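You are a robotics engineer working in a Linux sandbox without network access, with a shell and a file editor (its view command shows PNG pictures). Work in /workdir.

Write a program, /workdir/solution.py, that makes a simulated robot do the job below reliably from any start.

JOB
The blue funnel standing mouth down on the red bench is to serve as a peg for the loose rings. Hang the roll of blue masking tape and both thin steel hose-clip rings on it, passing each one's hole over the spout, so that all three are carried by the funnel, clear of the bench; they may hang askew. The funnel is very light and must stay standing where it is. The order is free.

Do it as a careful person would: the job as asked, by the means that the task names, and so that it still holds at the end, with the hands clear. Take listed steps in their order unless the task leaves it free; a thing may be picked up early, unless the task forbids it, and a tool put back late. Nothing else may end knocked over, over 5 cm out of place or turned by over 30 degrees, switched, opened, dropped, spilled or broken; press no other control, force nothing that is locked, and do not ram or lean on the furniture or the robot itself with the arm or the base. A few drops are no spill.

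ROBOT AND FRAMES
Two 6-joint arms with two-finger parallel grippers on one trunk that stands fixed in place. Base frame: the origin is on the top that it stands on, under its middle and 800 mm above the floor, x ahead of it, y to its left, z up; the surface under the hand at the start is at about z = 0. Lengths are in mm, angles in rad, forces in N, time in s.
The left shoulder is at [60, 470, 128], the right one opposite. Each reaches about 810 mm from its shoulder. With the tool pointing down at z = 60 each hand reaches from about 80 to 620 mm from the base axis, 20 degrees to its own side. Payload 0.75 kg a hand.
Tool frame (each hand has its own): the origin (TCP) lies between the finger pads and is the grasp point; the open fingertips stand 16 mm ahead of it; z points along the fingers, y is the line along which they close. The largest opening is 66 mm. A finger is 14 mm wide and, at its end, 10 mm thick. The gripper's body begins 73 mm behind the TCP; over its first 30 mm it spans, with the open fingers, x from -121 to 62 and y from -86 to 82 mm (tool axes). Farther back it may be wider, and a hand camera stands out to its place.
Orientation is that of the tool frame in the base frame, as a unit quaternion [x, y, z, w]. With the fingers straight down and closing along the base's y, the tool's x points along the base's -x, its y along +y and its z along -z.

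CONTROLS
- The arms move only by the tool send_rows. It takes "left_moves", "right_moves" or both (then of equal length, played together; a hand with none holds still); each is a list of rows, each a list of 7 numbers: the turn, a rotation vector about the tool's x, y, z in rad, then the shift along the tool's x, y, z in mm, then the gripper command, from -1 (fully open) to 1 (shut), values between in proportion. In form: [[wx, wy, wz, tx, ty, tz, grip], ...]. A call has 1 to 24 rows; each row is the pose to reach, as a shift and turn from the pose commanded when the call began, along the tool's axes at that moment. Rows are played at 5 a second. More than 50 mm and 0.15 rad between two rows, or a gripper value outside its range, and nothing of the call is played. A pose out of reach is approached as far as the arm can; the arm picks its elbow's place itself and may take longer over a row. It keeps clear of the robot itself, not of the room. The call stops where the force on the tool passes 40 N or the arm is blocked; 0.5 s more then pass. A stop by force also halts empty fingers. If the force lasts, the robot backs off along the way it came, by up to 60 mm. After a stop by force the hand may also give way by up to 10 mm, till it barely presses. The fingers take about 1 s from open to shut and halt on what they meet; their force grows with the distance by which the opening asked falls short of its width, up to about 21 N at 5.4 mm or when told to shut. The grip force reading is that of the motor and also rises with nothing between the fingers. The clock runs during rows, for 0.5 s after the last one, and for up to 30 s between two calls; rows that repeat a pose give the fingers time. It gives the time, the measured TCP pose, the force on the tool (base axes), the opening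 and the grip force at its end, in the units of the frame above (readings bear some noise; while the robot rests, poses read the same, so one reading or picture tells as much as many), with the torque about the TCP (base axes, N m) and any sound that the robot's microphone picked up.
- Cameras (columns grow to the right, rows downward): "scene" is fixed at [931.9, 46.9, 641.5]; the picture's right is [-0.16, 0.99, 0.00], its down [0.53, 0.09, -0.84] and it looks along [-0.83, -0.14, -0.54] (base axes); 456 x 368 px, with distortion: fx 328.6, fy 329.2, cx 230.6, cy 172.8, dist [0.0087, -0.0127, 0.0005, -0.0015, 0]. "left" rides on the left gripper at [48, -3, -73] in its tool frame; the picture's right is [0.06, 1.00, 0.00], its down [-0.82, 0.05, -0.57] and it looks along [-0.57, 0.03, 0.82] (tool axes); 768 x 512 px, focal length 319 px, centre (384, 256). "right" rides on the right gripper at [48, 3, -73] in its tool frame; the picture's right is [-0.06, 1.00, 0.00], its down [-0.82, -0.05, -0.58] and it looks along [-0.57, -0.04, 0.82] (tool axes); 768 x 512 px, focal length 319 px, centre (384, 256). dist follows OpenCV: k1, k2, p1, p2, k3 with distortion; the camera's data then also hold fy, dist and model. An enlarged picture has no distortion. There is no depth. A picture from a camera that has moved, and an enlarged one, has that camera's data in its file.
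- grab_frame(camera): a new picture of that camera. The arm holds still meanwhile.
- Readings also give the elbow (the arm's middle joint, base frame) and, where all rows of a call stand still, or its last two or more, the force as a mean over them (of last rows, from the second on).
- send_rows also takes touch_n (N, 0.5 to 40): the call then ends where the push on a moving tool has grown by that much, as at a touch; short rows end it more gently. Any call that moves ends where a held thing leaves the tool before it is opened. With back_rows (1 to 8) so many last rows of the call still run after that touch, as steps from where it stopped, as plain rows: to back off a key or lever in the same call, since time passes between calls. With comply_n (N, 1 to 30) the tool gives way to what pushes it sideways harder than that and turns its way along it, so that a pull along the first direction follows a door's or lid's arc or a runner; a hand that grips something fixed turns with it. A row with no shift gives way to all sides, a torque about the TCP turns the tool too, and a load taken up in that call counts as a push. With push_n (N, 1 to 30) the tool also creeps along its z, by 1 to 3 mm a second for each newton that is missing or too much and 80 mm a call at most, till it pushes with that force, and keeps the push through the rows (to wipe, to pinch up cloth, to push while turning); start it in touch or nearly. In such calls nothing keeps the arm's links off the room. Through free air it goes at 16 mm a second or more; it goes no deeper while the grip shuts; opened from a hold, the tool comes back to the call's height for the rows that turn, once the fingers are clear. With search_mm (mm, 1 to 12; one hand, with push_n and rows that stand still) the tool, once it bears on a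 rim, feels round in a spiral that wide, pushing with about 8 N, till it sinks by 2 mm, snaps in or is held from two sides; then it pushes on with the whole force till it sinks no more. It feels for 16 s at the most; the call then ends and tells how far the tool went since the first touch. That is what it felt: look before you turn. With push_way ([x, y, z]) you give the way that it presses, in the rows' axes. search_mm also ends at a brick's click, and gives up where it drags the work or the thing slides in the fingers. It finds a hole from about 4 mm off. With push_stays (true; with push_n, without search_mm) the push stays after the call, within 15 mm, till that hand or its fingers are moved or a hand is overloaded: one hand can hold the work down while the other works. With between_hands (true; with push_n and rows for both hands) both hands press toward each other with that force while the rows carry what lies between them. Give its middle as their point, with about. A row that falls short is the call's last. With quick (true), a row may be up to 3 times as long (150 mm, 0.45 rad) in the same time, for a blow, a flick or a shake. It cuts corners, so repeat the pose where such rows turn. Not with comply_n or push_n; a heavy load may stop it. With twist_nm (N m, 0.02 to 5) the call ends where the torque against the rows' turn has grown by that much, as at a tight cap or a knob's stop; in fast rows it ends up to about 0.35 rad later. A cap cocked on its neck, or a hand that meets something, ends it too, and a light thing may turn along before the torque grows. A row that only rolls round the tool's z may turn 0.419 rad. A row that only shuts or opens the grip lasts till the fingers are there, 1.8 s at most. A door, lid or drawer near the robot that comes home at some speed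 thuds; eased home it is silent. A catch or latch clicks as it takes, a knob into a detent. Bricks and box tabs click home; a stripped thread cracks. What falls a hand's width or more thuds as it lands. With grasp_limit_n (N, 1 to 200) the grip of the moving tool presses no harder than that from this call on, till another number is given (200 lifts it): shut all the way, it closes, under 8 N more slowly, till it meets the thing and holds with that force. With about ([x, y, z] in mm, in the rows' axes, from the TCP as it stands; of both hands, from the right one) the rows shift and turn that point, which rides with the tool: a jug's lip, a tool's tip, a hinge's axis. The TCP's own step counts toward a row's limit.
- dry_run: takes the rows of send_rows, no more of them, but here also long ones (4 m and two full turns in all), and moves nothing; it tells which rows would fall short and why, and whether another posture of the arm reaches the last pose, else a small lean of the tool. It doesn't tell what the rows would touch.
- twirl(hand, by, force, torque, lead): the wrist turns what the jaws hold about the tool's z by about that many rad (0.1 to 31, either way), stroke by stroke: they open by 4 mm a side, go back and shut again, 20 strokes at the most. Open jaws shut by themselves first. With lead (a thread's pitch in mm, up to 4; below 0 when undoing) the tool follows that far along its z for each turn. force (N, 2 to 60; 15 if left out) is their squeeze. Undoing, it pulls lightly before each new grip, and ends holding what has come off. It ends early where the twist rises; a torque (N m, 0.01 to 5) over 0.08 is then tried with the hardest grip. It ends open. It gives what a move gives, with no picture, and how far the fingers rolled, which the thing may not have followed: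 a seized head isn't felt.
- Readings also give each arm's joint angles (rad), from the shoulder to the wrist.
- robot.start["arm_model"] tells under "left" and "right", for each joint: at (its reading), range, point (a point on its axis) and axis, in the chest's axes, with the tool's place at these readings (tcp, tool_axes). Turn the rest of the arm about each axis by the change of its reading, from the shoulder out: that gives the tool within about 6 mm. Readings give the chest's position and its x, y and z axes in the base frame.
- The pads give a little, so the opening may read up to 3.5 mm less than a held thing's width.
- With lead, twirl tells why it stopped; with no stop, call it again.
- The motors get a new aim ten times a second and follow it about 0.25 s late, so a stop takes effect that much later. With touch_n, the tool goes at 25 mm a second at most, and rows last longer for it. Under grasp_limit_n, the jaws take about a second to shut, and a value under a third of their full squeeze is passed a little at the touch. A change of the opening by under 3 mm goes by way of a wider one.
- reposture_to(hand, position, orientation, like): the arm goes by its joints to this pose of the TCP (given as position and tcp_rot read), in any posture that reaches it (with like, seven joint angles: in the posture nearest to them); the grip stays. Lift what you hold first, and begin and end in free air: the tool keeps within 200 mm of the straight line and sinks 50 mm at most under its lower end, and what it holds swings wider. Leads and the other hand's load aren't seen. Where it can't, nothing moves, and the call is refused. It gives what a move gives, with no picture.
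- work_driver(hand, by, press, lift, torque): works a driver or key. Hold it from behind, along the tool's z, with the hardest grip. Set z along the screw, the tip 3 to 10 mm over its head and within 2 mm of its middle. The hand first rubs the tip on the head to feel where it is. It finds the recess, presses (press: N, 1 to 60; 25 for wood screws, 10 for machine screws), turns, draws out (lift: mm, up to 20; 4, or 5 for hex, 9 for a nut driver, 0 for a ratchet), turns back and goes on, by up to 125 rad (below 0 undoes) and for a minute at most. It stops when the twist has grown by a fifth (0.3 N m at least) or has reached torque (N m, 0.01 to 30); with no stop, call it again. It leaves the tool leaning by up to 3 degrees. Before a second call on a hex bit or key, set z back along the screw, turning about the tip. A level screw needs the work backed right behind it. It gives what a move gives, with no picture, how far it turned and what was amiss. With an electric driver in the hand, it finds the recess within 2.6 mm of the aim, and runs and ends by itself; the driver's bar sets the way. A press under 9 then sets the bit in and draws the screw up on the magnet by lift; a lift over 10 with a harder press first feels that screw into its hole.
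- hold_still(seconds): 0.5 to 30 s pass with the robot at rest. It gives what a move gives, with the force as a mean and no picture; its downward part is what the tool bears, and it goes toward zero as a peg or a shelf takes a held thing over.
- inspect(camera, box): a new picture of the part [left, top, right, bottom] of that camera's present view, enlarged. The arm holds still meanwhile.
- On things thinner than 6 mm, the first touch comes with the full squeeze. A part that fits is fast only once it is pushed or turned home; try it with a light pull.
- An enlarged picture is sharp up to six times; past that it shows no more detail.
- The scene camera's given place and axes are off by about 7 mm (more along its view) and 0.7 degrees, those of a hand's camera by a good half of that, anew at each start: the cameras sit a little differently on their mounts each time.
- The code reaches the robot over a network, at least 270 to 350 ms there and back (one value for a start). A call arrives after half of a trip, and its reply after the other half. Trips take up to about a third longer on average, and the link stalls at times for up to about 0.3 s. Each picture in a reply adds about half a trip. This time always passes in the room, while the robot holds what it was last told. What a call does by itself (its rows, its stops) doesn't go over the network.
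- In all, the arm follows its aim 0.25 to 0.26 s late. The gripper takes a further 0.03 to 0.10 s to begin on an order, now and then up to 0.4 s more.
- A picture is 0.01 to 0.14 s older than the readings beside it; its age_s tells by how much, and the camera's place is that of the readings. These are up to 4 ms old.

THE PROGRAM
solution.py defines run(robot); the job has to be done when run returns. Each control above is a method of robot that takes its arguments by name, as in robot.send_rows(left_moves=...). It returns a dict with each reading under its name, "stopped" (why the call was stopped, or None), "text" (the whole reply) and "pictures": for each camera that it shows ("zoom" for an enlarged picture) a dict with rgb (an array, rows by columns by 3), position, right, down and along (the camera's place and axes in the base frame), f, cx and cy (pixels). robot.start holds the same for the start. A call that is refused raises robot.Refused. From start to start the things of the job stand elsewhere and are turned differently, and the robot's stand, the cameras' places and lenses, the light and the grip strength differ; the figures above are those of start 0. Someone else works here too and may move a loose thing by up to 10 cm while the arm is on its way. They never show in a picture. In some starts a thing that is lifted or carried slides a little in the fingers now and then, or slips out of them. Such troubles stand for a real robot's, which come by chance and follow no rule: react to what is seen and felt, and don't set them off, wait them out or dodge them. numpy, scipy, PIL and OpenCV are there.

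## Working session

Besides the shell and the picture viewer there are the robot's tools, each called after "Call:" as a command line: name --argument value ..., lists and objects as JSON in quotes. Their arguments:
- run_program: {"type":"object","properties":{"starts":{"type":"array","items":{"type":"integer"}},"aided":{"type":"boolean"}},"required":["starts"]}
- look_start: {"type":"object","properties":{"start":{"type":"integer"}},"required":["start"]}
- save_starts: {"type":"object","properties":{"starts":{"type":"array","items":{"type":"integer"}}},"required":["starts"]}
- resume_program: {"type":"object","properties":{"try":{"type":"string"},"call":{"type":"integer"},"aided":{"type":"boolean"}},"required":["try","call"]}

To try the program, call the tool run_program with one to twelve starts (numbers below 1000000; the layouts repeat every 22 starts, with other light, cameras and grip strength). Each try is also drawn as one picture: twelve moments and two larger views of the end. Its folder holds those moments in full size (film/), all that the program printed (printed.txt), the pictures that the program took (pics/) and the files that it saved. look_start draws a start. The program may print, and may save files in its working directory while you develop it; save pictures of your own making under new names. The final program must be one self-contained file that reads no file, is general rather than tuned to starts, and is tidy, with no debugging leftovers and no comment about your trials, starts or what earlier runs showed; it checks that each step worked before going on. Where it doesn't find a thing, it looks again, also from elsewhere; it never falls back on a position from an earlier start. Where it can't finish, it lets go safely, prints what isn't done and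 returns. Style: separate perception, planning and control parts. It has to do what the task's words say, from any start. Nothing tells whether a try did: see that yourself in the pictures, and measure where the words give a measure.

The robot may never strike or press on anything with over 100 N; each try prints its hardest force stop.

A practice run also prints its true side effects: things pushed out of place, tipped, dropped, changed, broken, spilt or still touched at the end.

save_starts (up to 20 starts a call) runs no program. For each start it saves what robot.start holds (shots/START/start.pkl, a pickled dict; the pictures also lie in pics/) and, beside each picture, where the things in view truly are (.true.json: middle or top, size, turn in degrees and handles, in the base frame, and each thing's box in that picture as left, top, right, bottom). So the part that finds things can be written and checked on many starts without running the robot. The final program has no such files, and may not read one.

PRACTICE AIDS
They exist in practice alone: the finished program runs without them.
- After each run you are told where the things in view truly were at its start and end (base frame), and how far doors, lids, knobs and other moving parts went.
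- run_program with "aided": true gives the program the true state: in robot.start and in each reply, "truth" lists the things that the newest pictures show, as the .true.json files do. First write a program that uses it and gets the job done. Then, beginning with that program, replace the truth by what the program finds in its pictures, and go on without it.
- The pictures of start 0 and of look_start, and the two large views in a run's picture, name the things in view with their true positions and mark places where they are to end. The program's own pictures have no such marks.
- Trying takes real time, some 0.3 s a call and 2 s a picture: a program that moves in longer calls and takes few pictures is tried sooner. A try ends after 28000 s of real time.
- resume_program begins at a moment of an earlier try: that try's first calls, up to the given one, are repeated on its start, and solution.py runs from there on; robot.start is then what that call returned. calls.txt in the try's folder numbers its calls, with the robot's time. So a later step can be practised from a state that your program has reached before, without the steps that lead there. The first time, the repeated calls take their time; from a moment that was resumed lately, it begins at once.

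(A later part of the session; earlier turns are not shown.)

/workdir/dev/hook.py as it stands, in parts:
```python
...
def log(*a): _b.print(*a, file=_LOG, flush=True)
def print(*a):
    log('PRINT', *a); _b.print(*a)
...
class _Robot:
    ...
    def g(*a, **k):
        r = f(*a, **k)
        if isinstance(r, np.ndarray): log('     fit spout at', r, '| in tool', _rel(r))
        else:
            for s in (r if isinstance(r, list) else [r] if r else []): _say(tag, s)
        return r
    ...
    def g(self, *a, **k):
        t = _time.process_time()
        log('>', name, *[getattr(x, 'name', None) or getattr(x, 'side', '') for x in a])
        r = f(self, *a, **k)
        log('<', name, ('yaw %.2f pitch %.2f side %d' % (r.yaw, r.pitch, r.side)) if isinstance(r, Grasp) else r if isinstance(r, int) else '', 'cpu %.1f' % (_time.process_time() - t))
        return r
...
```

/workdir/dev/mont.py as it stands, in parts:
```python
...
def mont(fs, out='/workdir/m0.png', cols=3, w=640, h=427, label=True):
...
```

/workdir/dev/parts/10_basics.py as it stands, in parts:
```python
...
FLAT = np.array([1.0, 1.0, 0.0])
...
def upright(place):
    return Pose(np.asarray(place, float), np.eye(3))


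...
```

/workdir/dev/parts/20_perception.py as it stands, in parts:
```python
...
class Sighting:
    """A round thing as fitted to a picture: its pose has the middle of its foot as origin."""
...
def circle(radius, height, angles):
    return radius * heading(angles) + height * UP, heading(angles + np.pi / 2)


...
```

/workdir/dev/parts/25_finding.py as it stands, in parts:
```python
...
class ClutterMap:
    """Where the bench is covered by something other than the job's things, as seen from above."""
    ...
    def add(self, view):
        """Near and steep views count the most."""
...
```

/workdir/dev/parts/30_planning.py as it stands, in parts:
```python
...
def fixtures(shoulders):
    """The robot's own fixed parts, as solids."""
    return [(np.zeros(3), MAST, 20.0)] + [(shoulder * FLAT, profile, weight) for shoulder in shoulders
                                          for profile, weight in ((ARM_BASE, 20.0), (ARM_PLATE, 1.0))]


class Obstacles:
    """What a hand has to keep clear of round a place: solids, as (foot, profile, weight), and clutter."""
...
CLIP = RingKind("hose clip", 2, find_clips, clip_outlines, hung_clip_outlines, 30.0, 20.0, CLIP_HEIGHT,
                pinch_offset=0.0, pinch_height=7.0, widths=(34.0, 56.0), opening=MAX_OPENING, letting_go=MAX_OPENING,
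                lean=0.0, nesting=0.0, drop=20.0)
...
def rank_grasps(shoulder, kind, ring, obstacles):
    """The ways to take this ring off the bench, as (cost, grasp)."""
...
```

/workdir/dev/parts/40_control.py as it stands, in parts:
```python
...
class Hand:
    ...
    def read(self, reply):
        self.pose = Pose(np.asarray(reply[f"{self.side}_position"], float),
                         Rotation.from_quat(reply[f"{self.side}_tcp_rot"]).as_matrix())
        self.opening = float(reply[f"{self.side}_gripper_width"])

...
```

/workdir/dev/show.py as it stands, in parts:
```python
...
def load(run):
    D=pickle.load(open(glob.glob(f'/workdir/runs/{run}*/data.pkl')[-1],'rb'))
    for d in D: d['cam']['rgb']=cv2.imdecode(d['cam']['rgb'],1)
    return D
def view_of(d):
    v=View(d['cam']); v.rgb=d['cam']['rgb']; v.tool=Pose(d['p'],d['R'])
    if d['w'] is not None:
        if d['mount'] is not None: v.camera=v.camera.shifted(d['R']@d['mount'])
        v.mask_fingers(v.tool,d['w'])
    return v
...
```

Call:
run_program --starts '[0,10]' --aided true

```text
start 0: the program ran to its end; ended at 465 s after 211 calls; force stops 0; side effects: none; picture: runs/016_start0/film.png
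truly, at the start (base frame, mm): masking tape middle [270.0, 250.0, 13.0], turned -90.0 degrees; funnel middle [221.0, 102.0, 63.0], turned -78.0 degrees; hose clip middle [139.0, -53.0, 6.0], turned -114.0 degrees; hose clip middle [66.0, 296.0, 6.0], turned 86.0 degrees; C-clamp screw middle [278.0, -477.0, 13.0], turned to 0.0 degrees (shut 0.0, open 16920.0); tin of brake grease middle [515.0, -430.0, 15.0], turned -80.0 degrees; pink shop rag middle [404.0, -605.0, 14.0]; caliper guide pin middle [435.0, -329.0, 7.0], turned -99.0 degrees; measuring jug middle [605.0, -525.0, 73.0], turned -20.0 degrees; C-clamp foot middle [274.0, -371.0, 13.0], slid to 0.0 (shut 0.0, open 118.0); blue C-clamp middle [307.0, -318.0, 13.0], turned -88.0 degrees; lid middle [650.0, -385.0, 216.0], turned -82.0 degrees; black worn brake pad middle [195.0, -480.0, 5.0], turned -97.0 degrees; spray button middle [441.0, 523.0, 214.0], slid to -0.0 (shut 0.0, open 3.0); brake fluid bottle middle [650.0, -385.0, 112.0], turned -82.0 degrees; old dirty brake caliper right sleeve middle [285.0, 379.0, 35.0], slid to 0.0 (shut 0.0, open 58.0)
truly, at the end (base frame, mm): masking tape middle [218.0, 111.0, 45.0], turned -78.0 degrees; funnel middle [219.0, 101.0, 63.0], turned -78.0 degrees; hose clip middle [217.0, 119.0, 74.0], turned -13.0 degrees; hose clip middle [225.0, 105.0, 65.0], turned 60.0 degrees; old dirty brake caliper bleed screw middle [333.0, 402.0, 39.0], turned to 0.0 degrees (shut 0.0, open 90.0); old dirty brake caliper right sleeve middle [285.0, 379.0, 35.0], slid to 0.0 (shut 0.0, open 58.0); old dirty brake caliper piston middle [263.0, 429.0, 37.0], slid to 8.4 (shut 0.0, open 16.0); old dirty brake caliper left sleeve middle [292.0, 476.0, 35.0], slid to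 0.0 (shut 0.0, open 58.0); old dirty brake caliper middle [264.0, 429.0, 36.0], turned -94.0 degrees; C-clamp foot middle [274.0, -371.0, 13.0], slid to 0.0 (shut 0.0, open 118.0); blue C-clamp middle [307.0, -318.0, 13.0], turned -88.0 degrees; clean new outer brake pad middle [442.0, 407.0, 41.0], turned -110.0 degrees; C-clamp screw middle [278.0, -477.0, 13.0], turned to 0.0 degrees (shut 0.0, open 16920.0); clean new inner brake pad middle [486.0, 391.0, 41.0], turned -110.0 degrees; caliper guide pin middle [435.0, -329.0, 7.0], turned -99.0 degrees; red charger clamp middle [643.0, 352.0, 235.0], turned 25.0 degrees
truly, parts that move: C-clamp screw turns from 0 (shut) to 16920 (open) degrees: 0 at the start, 0 to 0 on the way, 0 at the end; C-clamp foot slides from 0 (shut) to 118 (open) mm: 0 at the start, 0 to 0 on the way, 0 at the end; spray button slides from 0 (shut) to 3 (open) mm: -0 at the start, -0 to -0 on the way, -0 at the end; old dirty brake caliper right sleeve slides from 0 (shut) to 58 (open) mm: 0 at the start, 0 to 0 on the way, 0 at the end; old dirty brake caliper piston slides from 0 (shut) to 16 (open) mm: 8.4 at the start, 8.4 to 8.4 on the way, 8.4 at the end; old dirty brake caliper bleed screw turns from 0 (shut) to 90 (open) degrees: 0 at the start, 0 to 0 on the way, 0 at the end; old dirty brake caliper left sleeve slides from 0 (shut) to 58 (open) mm: 0 at the start, 0 to 0 on the way, 0 at the end; vernier slider slides from 0 (shut) to 150 (open) mm: 30 at the start, 30 to 30 on the way, 30 at the end
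Trying again: the hose clip is not seen in line with the spout.
Trying again: something is in the left hand's way.
Trying again: the right arm stopped in row 9 (right hand): the held thing left the tool; the commanded pose is now the measured one.
Done: roll of tape, 1 of 1 seen hanging on the funnel.
Done: hose clip, 2 of 2 seen hanging on the funnel.

start 10: the program ran to its end; ended at 423 s after 234 calls; force stops 1, the hardest at 42 N; side effects: none; picture: runs/016_start10/film.png
truly, at the start (base frame, mm): masking tape middle [272.0, 426.0, 13.0], turned -164.0 degrees; funnel middle [235.0, 245.0, 63.0], turned 20.0 degrees; hose clip middle [20.0, 204.0, 6.0], turned 17.0 degrees; hose clip middle [154.0, 447.0, 6.0], turned -87.0 degrees; pink shop rag middle [404.0, -405.0, 14.0]; wire brush middle [305.0, -515.0, 20.0], turned -86.0 degrees; parts scale tare button middle [489.0, -555.0, 19.0], slid to -0.0 (shut 0.0, open 2.0); grease brush middle [410.0, -610.0, 5.0], turned -82.0 degrees; parts scale middle [575.0, -500.0, 9.0], turned -90.0 degrees; vernier gauge middle [207.0, -501.0, 3.0], turned -87.0 degrees; vernier slider middle [213.0, -455.0, 4.0], slid to 30.0 (shut 0.0, open 150.0); measuring jug middle [605.0, -325.0, 73.0], turned -20.0 degrees; C-clamp screw middle [278.0, -277.0, 13.0], turned to 0.0 degrees (shut 0.0, open 16920.0); tin of brake grease middle [515.0, -230.0, 15.0], turned -80.0 degrees; black worn brake pad middle [195.0, -280.0, 5.0], turned -97.0 degrees; old rusty brake caliper left sleeve middle [293.0, 118.0, 35.0], slid to 0.0 (shut 0.0, open 58.0)
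truly, at the end (base frame, mm): masking tape middle [223.0, 244.0, 46.0], turned 73.0 degrees; funnel middle [236.0, 246.0, 63.0], turned 20.0 degrees; hose clip middle [235.0, 244.0, 65.0], turned 94.0 degrees; hose clip middle [218.0, 241.0, 74.0], turned -59.0 degrees; pink shop rag middle [404.0, -405.0, 14.0]; wire brush middle [305.0, -515.0, 20.0], turned -86.0 degrees; parts scale tare button middle [489.0, -555.0, 19.0], slid to -0.0 (shut 0.0, open 2.0); grease brush middle [410.0, -610.0, 5.0], turned -82.0 degrees; parts scale middle [575.0, -500.0, 9.0], turned -90.0 degrees; vernier gauge middle [207.0, -501.0, 3.0], turned -87.0 degrees; vernier slider middle [213.0, -455.0, 4.0], slid to 30.0 (shut 0.0, open 150.0); measuring jug middle [605.0, -325.0, 73.0], turned -20.0 degrees; C-clamp screw middle [278.0, -277.0, 13.0], turned to 0.0 degrees (shut 0.0, open 16920.0); tin of brake grease middle [515.0, -230.0, 15.0], turned -80.0 degrees; black charger clamp middle [497.0, 446.0, 12.0], turned 56.0 degrees; black worn brake pad middle [195.0, -280.0, 5.0], turned -97.0 degrees
truly, parts that move: parts scale tare button slides from 0 (shut) to 2 (open) mm: -0 at the start, -0 to -0 on the way, -0 at the end; vernier slider slides from 0 (shut) to 150 (open) mm: 30 at the start, 30 to 30 on the way, 30 at the end; C-clamp screw turns from 0 (shut) to 16920 (open) degrees: 0 at the start, 0 to 0 on the way, 0 at the end; old rusty brake caliper left sleeve slides from 0 (shut) to 58 (open) mm: 0 at the start, 0 to 0 on the way, 0 at the end; old dirty brake caliper right sleeve slides from 0 (shut) to 58 (open) mm: 0 at the start, 0 to 0 on the way, 0 at the end; old dirty brake caliper bleed screw turns from 0 (shut) to 90 (open) degrees: 0 at the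 start, 0 to 0 on the way, 0 at the end; old dirty brake caliper piston slides from 0 (shut) to 16 (open) mm: 8.4 at the start, 8.4 to 8.4 on the way, 8.4 at the end; old rusty brake caliper piston slides from 0 (shut) to 16 (open) mm: 8.4 at the start, 8.4 to 8.4 on the way, 8.4 at the end
Trying again: the left arm stopped in row 5 (left hand): the held thing left the tool; the commanded pose is now the measured one.
Trying again: the left arm stopped in row 1 (left hand): the force on the tool passed its limit at 42 N (the readings are from after the stop); the commanded pose is now the measured one.
Trying again: the left arm stopped in row 14 (left hand): the held thing left the tool; the commanded pose is now the measured one.
Done: roll of tape, 1 of 1 seen hanging on the funnel.
Done: hose clip, 2 of 2 seen hanging on the funnel.
```

```bash
cd /workdir/dev && cat > ev.py <<'E'
import sys,glob,re
# ev.py run [before] [k-th PRINT ...]
L=open(glob.glob(f'/workdir/runs/{sys.argv[1]}*/log.txt')[-1]).read().split('\n')
n=int(sys.argv[2]) if len(sys.argv)>2 else 12
M=[]
for l in L:
    if l.startswith('     err') and M:
        for j in range(len(M)-1,-1,-1):
            if ' rows ' in M[j]: M[j]+=' e'+l.split('err')[1].split(']')[0]+']'; break
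    else: M.append(l)
M=[re.sub(r'\s+',' ',re.sub(r' d=\[[^\]]*\]| t=[\d.]+','',l)).replace('[ ','[').replace(' ]',']')[:175] for l in M]
P=[i for i,l in enumerate(M) if l.startswith('PRINT') and 'Done' not in l]
if len(sys.argv)>3 and sys.argv[3].startswith('#'):
    i=[i for i,l in enumerate(M) if l.strip().startswith(sys.argv[3]+' ')][0]; print('\n'.join(M[i:i+n]))
else:
  for k,i in enumerate(P):
    if len(sys.argv)>3 and str(k) not in sys.argv[3:]: continue
    print('-----',k); print('\n'.join(M[max(0,i-n):i+3]))
E
python3 ev.py 016_start0 22
```

```text
----- 0
> line_up 
 #64 rows l n=6 p=[213.8 93.9 168.1] w=39.5 F=[-6. 12. -4.] e [0.9 0.5 2.]
 truth hose clip [216. 111. 159.] t5 [66. 296. 6.] t0
 #65 look 26 zoom
 fit held s=0.54 at [211.4 99.6 150.3] tilt [2. -4.7] | in tool [8.2 -0.6 17.1] [-10.8 0.7]
 #66 rows l n=2 p=[213.9 93.9 175.1] w=39.5 F=[-1. 2. -9.] e [0.9 0.3 -0.1]
 truth hose clip [216. 111. 166.] t6 [66. 296. 6.] t0
 #67 look 27 zoom
 fit held s=0.58 at [211.3 99.6 157.7] tilt [2.2 -5.] | in tool [8.3 -0.6 17.] [-10.8 0.4]
 #68 rows l n=3 p=[213.6 94.4 185.3] w=39.5 F=[0. -0. -9.] e [0.5 0.8 1.2]
 truth hose clip [216. 111. 176.] t5 [66. 296. 6.] t0
 #69 look 28 zoom
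 fit held s=0.52 at [211.3 99.8 167.5] tilt [2.6 -4.6] | in tool [8.1 -0.6 17.2] [-10.8 1.]
 #70 rows l n=3 p=[211.9 94.4 194.4] w=39.5 F=[0. 1. -10.] e [-1. 0.7 1.]
 truth hose clip [214. 111. 185.] t5 [66. 296. 6.] t0
 #71 look 29 zoom
 fit held s=0.53 at [209. 99.5 176.5] tilt [3.2 -4.4] | in tool [8. -0.6 17.3] [-10.9 1.1]
 fit spout at [182.2 102. 109.8] | in tool [26.9 -24.2 82.5]
 #72 rows l n=5 p=[184.9 97.8 179.4] w=39.5 F=[6. -16. 4.] e [0.1 1. 1.2]
 truth hose clip [188. 115. 170.] t6 [66. 296. 6.] t0
 #73 look 30 zoom
 fit held s=0.60 at [182.4 103.4 161.2] tilt [2.2 -4.7] | in tool [8. -0.6 17.3] [-10.6 0.7]
PRINT Trying again: the hose clip is not seen in line with the spout.
> put_down
 #74 rows l n=17 p=[109.6 -62.6 131.6] w=39.2 F=[1. -10. 6.] e [2. 2.1 -4.9]
----- 1
 fit clip s=0.96 at [119.4 -95.1 5.5] tilt [2.2 1.7] | in tool [-4.9 -123.9 234.9] [-13.5 2.8]
< survey cpu 2.1
> pick hose clip 
> choose_grasp hose clip 
< choose_grasp yaw -1.17 pitch 0.20 side 0 cpu 0.3
 #116 rows l n=11 p=[113. -74.6 126.] w=66.0 F=[0. -7. 6.] e [2.1 0.7 -0.9]
 #117 look 44 
 #118 look 45 zoom
 fit clip s=0.93 at [114. -88.2 -2.5] tilt [3.2 1.7] | in tool [12.2 -6.1 127.6] [-10.6 4.3]
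> choose_grasp hose clip 
< choose_grasp yaw -2.07 pitch 0.55 side 0 cpu 0.4
 #120 rows l n=21 p=[158. -28.7 109.] w=66.0 F=[2. -4. 6.] e [2.4 -0.7 1.3]
 #121 look 46 zoom
 fit clip s=0.96 at [127.6 -86.3 2.2] tilt [1.9 0.9] | in tool [6.9 3.4 124.3] [-31.1 -0.4]
 #122 rows l n=8 p=[148. -60.2 60.1] w=66.0 F=[-4. 15. 1.] e [2.5 -0.1 2.4]
 #123 look 47 zoom
 fit clip s=0.93 at [126. -84.1 0.] tilt [1.7 0.8] | in tool [7.3 -6.9 66.9] [-30.3 0.1]
 #124 rows l n=4 p=[135.9 -69.7 37.5] w=66.0 F=[-3. 14. 3.] e [0.2 0. 0.2]
 #125 look 48 zoom
 fit clip s=0.93 at [125.3 -82.7 -0.5] tilt [1.8 0.8] | in tool [7.1 -2.8 40.6] [-29.9 0.3]
 fit clip s=0.61 at [126.9 -81.4 -8.2] tilt [-0.3 0.7] | in tool [12.9 -2. 46.] [-30.7 -1.5]
 #126 rows l n=4 p=[134. -82.1 34.7] w=64.4 F=[-2. 20. 15.] e [5.8 -3. 15.9]
PRINT Trying again: something is in the left hand's way.
> let_go
 #127 rows l n=13 p=[157.6 -36.7 109.3] w=66.0 F=[5. -17. -3.] e [-0.2 0.6 0.3]
----- 2
 #152 rows r n=8 p=[136.1 -94.3 61.4] w=66.0 F=[0. 2. 6.] e [2.4 -1.1 -1.4]
 #153 look 59 zoom
 fit clip s=0.87 at [127. -88.6 0.5] tilt [4.7 0.4] | in tool [-3.7 -5.5 61.4] [0.1 -1.1]
 #154 rows r n=4 p=[133.4 -90. 37.7] w=66.0 F=[-3. -14. 1.] e [2.1 -1.8 -2.2]
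 #155 look 60 zoom
 fit clip s=0.86 at [128.4 -88.2 0.1] tilt [4.2 0.5] | in tool [-2.5 -2.7 37.9] [0.5 0.3]
 #156 rows r n=4 p=[131. -89.8 18.8] w=66.0 F=[2. 3. 17.] e [2.3 -1.7 0.9]
 #157 rows r n=2 p=[130.9 -89.9 18.8] w=66.0 F=[5. 0. 19.] e [2.2 -1.8 0.9]
 #158 rows r n=2 p=[130.8 -90. 18.8] w=66.0 F=[5. -1. 21.] e [2.1 -1.9 0.9]
 #159 look 61 zoom
 fit clip s=0.84 at [129.7 -88.2 -0.2] tilt [3.8 0.5] | in tool [0.8 -2.2 19.3] [0.1 0.2]
 #160 rows r n=3 p=[131.3 -94.4 18.7] w=40.1 F=[3. -17. 23.] 
 truth hose clip [120. -80. 6.] t0 [225. 105. 65.] t21
 #161 rows r n=7 p=[135.4 -96.5 46.2] w=39.1 F=[-1. 0. -9.] e [1.7 -2.8 -7.4]
 truth hose clip [123. -82. 34.] t1 [225. 105. 65.] t21
 #162 look 62 zoom
 fit held s=0.54 at [132.4 -96.3 31.4] tilt [0.1 -1.7] | in tool [-1.5 -1.1 14.9] [-3.4 3.9]
< pick cpu 18.3
> carry_to_spout
 #164 rows r n=24 p=[137. -96.6 190.7] w=30.1 F=[1. 6. 5.] stopped in row 9 (right hand): the held thing left the tool; the commanded pose is now the measured one
 TEXT []
 truth hose clip [88. -115. 5.] t175 [225. 105. 65.] t21
PRINT Trying again: the right arm stopped in row 9 (right hand): the held thing left the tool; the commanded pose is now the measured one.
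> let_go
 #165 rows r n=3 p=[136.8 -96.8 189.5] w=66.0 F=[-0. 1. 2.] 
```

```bash
cd /workdir/dev && python3 show.py 016_start0 25,26,27,29,30,45,47,48,49 3; python3 ev.py 016_start0 12 '#59'; python3 ev.py 016_start0 30 '#74' | grep -v look
```

```text
 #59 rows l n=7 p=[135.2 -52.7 45.3] w=39.5 F=[-0. 3. -9.] e [-4.4 1.5 -4.2]
 truth hose clip [135. -40. 37.] t1 [66. 296. 6.] t0
 #60 look 24 zoom
 fit held s=0.57 at [130.9 -50.3 27.1] tilt [3.3 1.5] | in tool [8. -0.6 17.4] [-10.5 0.9]
< pick cpu 9.4
> carry_to_spout
 truth hose clip [135. -41. 39.] t1 [66. 296. 6.] t0
 #62 rows l n=20 p=[198.2 117.5 191.5] w=39.5 F=[1. -6. 6.] e [-2.5 -2. -1.6]
 truth hose clip [201. 135. 182.] t5 [66. 296. 6.] t0
 #63 look 25 
 fit held s=0.54 at [195.6 123.4 173.4] tilt [3. -4.] | in tool [8.3 -0.5 17.] [-10.5 1.2]
 fit spout at [210.3 98.9 125.1] | in tool [-14.9 4.4 68.]
 #74 rows l n=17 p=[109.6 -62.6 131.6] w=39.2 F=[1. -10. 6.] e [2. 2.1 -4.9]
 truth hose clip [110. -48. 123.] t1 [66. 296. 6.] t0
 #75 rows l n=9 p=[113.1 -76. 54.7] w=39.2 F=[-1. -1. 5.] e [-0.8 1.7 -3.1]
 truth hose clip [113. -62. 46.] t0 [66. 296. 6.] t0
 #76 rows l n=6 p=[116.7 -81.3 26.5] w=39.2 F=[-1. 2. 4.] e [0.4 1.3 -1.8]
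 truth hose clip [116. -68. 18.] t0 [66. 296. 6.] t0
< put_down cpu 0.1
> let_go
 #77 rows l n=3 p=[116.8 -81.4 26.] w=66.0 F=[0. -2. 4.] 
 truth hose clip [121. -73. 6.] t0 [66. 296. 6.] t0
 #78 rows l n=13 p=[109.4 -67.2 110.5] w=66.0 F=[1. 2. -10.] e [-0.5 0. -4.1]
 #79 rows l n=8 p=[107.7 -67.8 199.4] w=66.0 F=[-1. 26. -10.] e [-1.7 -0.6 -0.6]
< let_go cpu 0.0
> pick hose clip 
> choose_grasp hose clip 
< choose_grasp yaw -0.37 pitch -0.55 side 0 cpu 0.5
 #81 rows l n=19 p=[122. 249. 111.7] w=66.0 F=[1. -3. 7.] e [1. -0.4 0.8]
 fit clip s=0.91 at [57.2 280.3 -6.9] tilt [-3.7 1.7] | in tool [0.9 6.6 138.5] [32.9 0.1]
> choose_grasp hose clip 
< choose_grasp yaw -1.14 pitch -0.20 side 0 cpu 0.6
 #85 rows l n=19 p=[54.3 262.6 125.9] w=66.0 F=[0. -2. 7.] e [0.3 -0.5 0.6]
 fit clip s=0.91 at [47. 282.7 -3.7] tilt [0.8 2.8] | in tool [4. -5.1 130.9] [9.8 4.9]
 #87 rows l n=8 p=[57. 279.4 60.2] w=66.0 F=[-1. -1. 7.] e [1.9 0.5 0.4]
 fit clip s=0.90 at [51.3 285.6 -3.7] tilt [-3.1 1.7] | in tool [-1.8 -1. 64.2] [11.6 -3.7]
 #89 rows l n=4 p=[53.8 281.3 35.7] w=66.0 F=[0. -2. 6.] e [3.3 1.4 -1.]
```

View /workdir/m0.png

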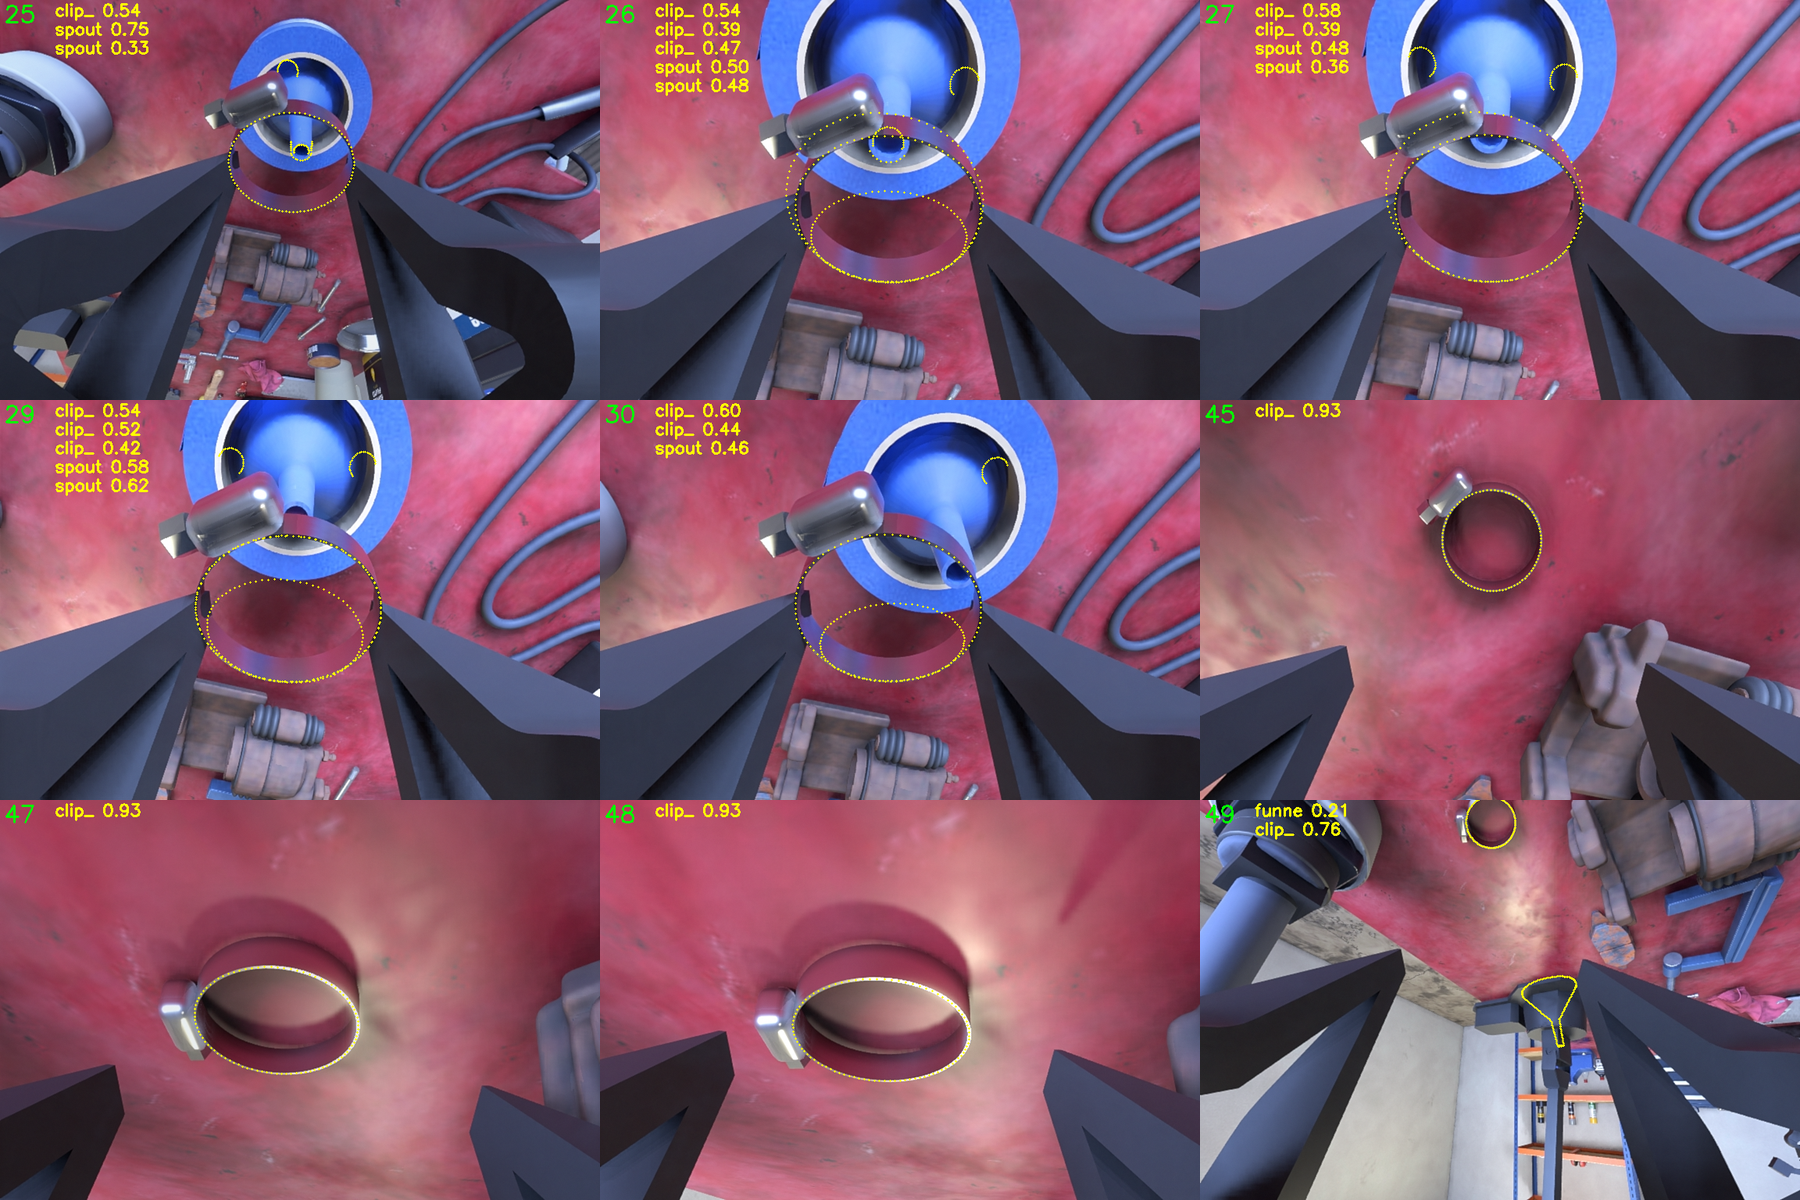

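```bash
cd /workdir/dev && python3 ev.py 016_start10 14 | grep -v 'look'; cat > t8.py <<'E'
from show import *
D=load(sys.argv[1]); idx=list(map(int,sys.argv[2].split(','))); P=np.array(eval(sys.argv[3]),float)
sh=np.array([60,470.,128]); cm=ClutterMap(); ims=[]
for i,d in enumerate(D[:max(idx)+1]):
    if d['cam']['f']<330 and d['w']>60: cm.add(view_of(d))
    if i in idx:
        im=np.dstack([(255*(1-cm.covered/cm.weight)).astype(np.uint8)]*3).copy()
        c=np.round((P-cm.grid[0,0])[:2]/4).astype(int); im=cv2.resize(im[c[1]-40:c[1]+40,c[0]-40:c[0]+40],None,fx=6,fy=6,interpolation=0)
        cv2.circle(im,(243,243),31,(255,0,0),2); ims.append(im[::-1].copy())
ob=Obstacles(fixtures([sh,sh*[1,-1,1]]),cm,P*FLAT,30)
r=rank_grasps(sh,CLIP,Sighting(upright(P),1),ob)
for y in sorted({g.yaw for c,g in r}): print('%.2f'%y,' '.join('%.1f:%.1f'%(g.pitch,c) for c,g in r if g.yaw==y and g.pitch>=0))
mont(ims,cols=len(ims),w=480,h=480)
E
python3 t8.py 016_start0 5,43,44 '(116,-88,0)'
```

```text
----- 0
 fit clip s=0.70 at [158.6 449. -1.1] tilt [2.5 -0.6] | in tool [-1.2 0.1 24.2] [28.6 -0.8]
 #140 rows l n=2 p=[169.9 447.1 19.7] w=66.1 F=[2. 1. 6.] e [2.6 -0.2 4.1]
 TEXT ["left hand out of reach, approached as far as the arm can: row 1 (row 1: the arm would meet the robot's body; short by 6.0 mm and 0.017 rad)"]
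 #141 rows l n=3 p=[169.7 447.1 19.6] w=39.0 F=[-1. 1. 5.] 
 truth hose clip [236. 244. 65.] t19 [151. 447. 6.] t0
 #142 rows l n=7 p=[186.6 444.4 46.] w=39.1 F=[-1. -2. -11.] e [-1.8 0.5 -3.]
 truth hose clip [236. 244. 65.] t19 [168. 444. 31.] t10
 fit held s=0.64 at [174.3 446. 25.] tilt [-7.5 2.2] | in tool [-1.7 -0.3 24.7] [37.9 0.]
< pick cpu 7.1
> carry_to_spout
 #145 rows l n=21 p=[188.7 444.1 88.] w=29.9 F=[1. -0. 6.] stopped in row 5 (left hand): the held thing left the tool; the commanded pose is now the measured one
 TEXT []
 truth hose clip [236. 244. 65.] t19 [210. 453. 6.] t0
PRINT Trying again: the left arm stopped in row 5 (left hand): the held thing left the tool; the commanded pose is now the measured one.
> let_go
 #146 rows l n=3 p=[188.4 444.3 86.5] w=65.8 F=[3. -0. 2.] 
----- 1
 fit clip s=0.90 at [214.5 455.4 0.1] tilt [-0.6 -3.5] | in tool [6.7 -0.8 124.8] [15.7 -4.3]
 #158 rows l n=8 p=[223.2 442.5 57.6] w=65.8 F=[10. -2. -1.] e [-2.7 0.3 -4.8]
 fit clip s=0.90 at [213.9 453.5 -1.3] tilt [2.8 -1.5] | in tool [-1.3 5.1 60.2] [9.3 2.5]
 #160 rows l n=4 p=[224.8 448.8 33.7] w=65.8 F=[2. -2. 7.] e [-1.7 -0.4 -3.8]
 fit clip s=0.90 at [213.7 452.9 -0.9] tilt [3. -0.7] | in tool [2.3 0.7 36.8] [11.5 1.1]
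 #162 rows l n=3 p=[219.4 451.6 17.3] w=65.3 F=[1. -5. 31.] e [-0.6 0.2 0.7]
 fit clip s=0.92 at [213.4 452.5 -1.6] tilt [3.3 -1.3] | in tool [1. -0.6 19.8] [11. -0.4]
 #164 rows l n=3 p=[219.3 449.6 17.8] w=56.6 F=[-0. -1. -5.] stopped in row 1 (left hand): the force on the tool passed its limit at 42 N (the readings are from after the stop
 TEXT []
 truth hose clip [236. 244. 65.] t19 [209. 455. 6.] t0
PRINT Trying again: the left arm stopped in row 1 (left hand): the force on the tool passed its limit at 42 N (the readings are from after the stop); the commanded pose is now
> let_go
 #165 rows l n=3 p=[219.6 453.4 17.8] w=66.0 F=[-0. 0. 2.] 
----- 2
 #181 rows l n=2 p=[220.2 456.4 17.9] w=64.1 F=[1. 5. 37.] e [0.1 0.8 2.]
 fit clip s=0.90 at [213. 454.7 -1.7] tilt [3.2 -1.1] | in tool [2. -0.4 20.8] [11.8 -0.3]
 #183 rows l n=3 p=[221.9 448.5 17.1] w=40.7 F=[-4. -8. 26.] 
 truth hose clip [236. 244. 65.] t19 [209. 447. 6.] t1
 #184 rows l n=7 p=[230.7 455.2 50.1] w=40.1 F=[0. 1. -9.] e [0.2 5. -0.9]
 truth hose clip [236. 244. 65.] t19 [217. 454. 40.] t2
 fit held s=0.67 at [221.3 452.9 31.4] tilt [2.6 -3.] | in tool [5.2 -0.3 20.6] [12.2 -1.8]
< pick cpu 8.5
> carry_to_spout
 #187 rows l n=21 p=[254.5 407.3 200.5] w=30.3 F=[8. -2. 1.] stopped in row 14 (left hand): the held thing left the tool; the commanded pose is now the measured one
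 TEXT ['heard: thud']
 truth hose clip [236. 244. 65.] t19 [237. 322. 6.] t0
PRINT Trying again: the left arm stopped in row 14 (left hand): the held thing left the tool; the commanded pose is now the measured one.
> let_go
 #188 rows l n=3 p=[254.6 408.7 200.6] w=65.9 F=[-3. 2. -2.] 
-3.57 
-3.42 
-2.67 0.4:8.5 0.6:9.4
-2.52 0.4:8.1 0.6:8.7
-2.37 0.2:7.7 0.4:6.3 0.6:6.7
-2.22 0.2:5.1 0.4:4.4 0.6:5.8
-2.07 0.2:3.7 0.4:3.9 0.6:3.4
-1.92 0.2:6.3 0.4:4.9 0.6:6.3
-1.77 0.2:9.8 0.4:14.2 0.6:14.1
-1.62 0.2:9.3 0.4:21.7 0.6:24.3
-1.47 0.2:5.4 0.4:20.3 0.6:24.5
-1.32 0.2:3.5 0.4:17.6 0.6:24.7
-1.17 0.2:2.4 0.4:14.0 0.6:29.7
-1.02 0.2:3.4 0.4:27.1 0.6:34.3
-0.87 0.2:7.0 0.4:53.5 0.6:64.0
-0.72 0.2:12.3 0.4:82.7 0.6:90.6
-0.57 0.2:17.1 0.4:83.6 0.6:90.2
-0.42 0.4:80.3 0.6:94.9
-0.27 0.4:77.6 0.6:82.3
0.48 
0.63 
```

View /workdir/m0.png

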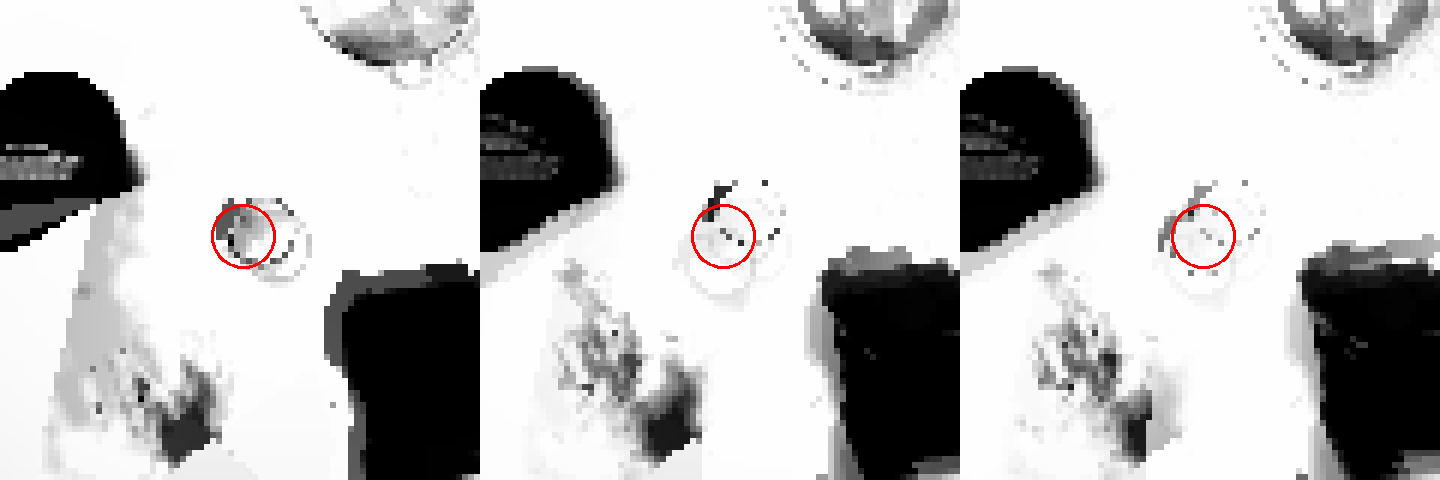

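```bash
cd /workdir/dev && cat > t9.py <<'E'
from show import *
D=load('016_start0'); D2=load('016_start10')
rgbs=[D[43]['cam']['rgb'],D[44]['cam']['rgb'],D[5]['cam']['rgb'],D2[3]['cam']['rgb']]
for s in (1,2,5,17):
    X=[d for d in pickle.load(open(f'/workdir/runs/009_start{s}/data.pkl','rb')) if d['tag']=='survey']; rgbs.append(X[-1 if s in(2,5) else 1]['cam']['rgb'])
for s in (7,13,24,33): rgbs.append(pickle.load(open(f'/workdir/shots/{s}/start.pkl','rb'))['pictures']['left']['rgb'])
def bare(rgb):
    f=cv2.GaussianBlur(rgb.astype(np.float32),(0,0),1.5); r,g,b=cv2.split(f)
    sure=(r-g)/(r+g+20)>0.2
    L=np.log(f+15)
    slope=np.hypot(cv2.Sobel(L,-1,1,0),cv2.Sobel(L,-1,0,1)).max(2)/8
    soft=(slope<0.025)&((r-b)/(r+b+30)>0.04)
    soft=cv2.morphologyEx((soft|sure).astype(np.uint8),cv2.MORPH_OPEN,np.ones((5,5),np.uint8))
    n,lab=cv2.connectedComponents(soft,connectivity=4)
    share=np.bincount(lab.ravel(),sure.ravel(),n)/np.maximum(np.bincount(lab.ravel(),minlength=n),1)
    return sure,sure|((share[lab]>0.3)&(soft>0))
ims=[]
for rgb in rgbs:
    s,b=bare(rgb); im=rgb.copy(); im[s]=(255,255,255); im[b&~s]=(0,255,0); ims.append(im)
mont(ims,cols=4,w=450,h=300)
E
python3 t9.py
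```

```text
(no output)
```

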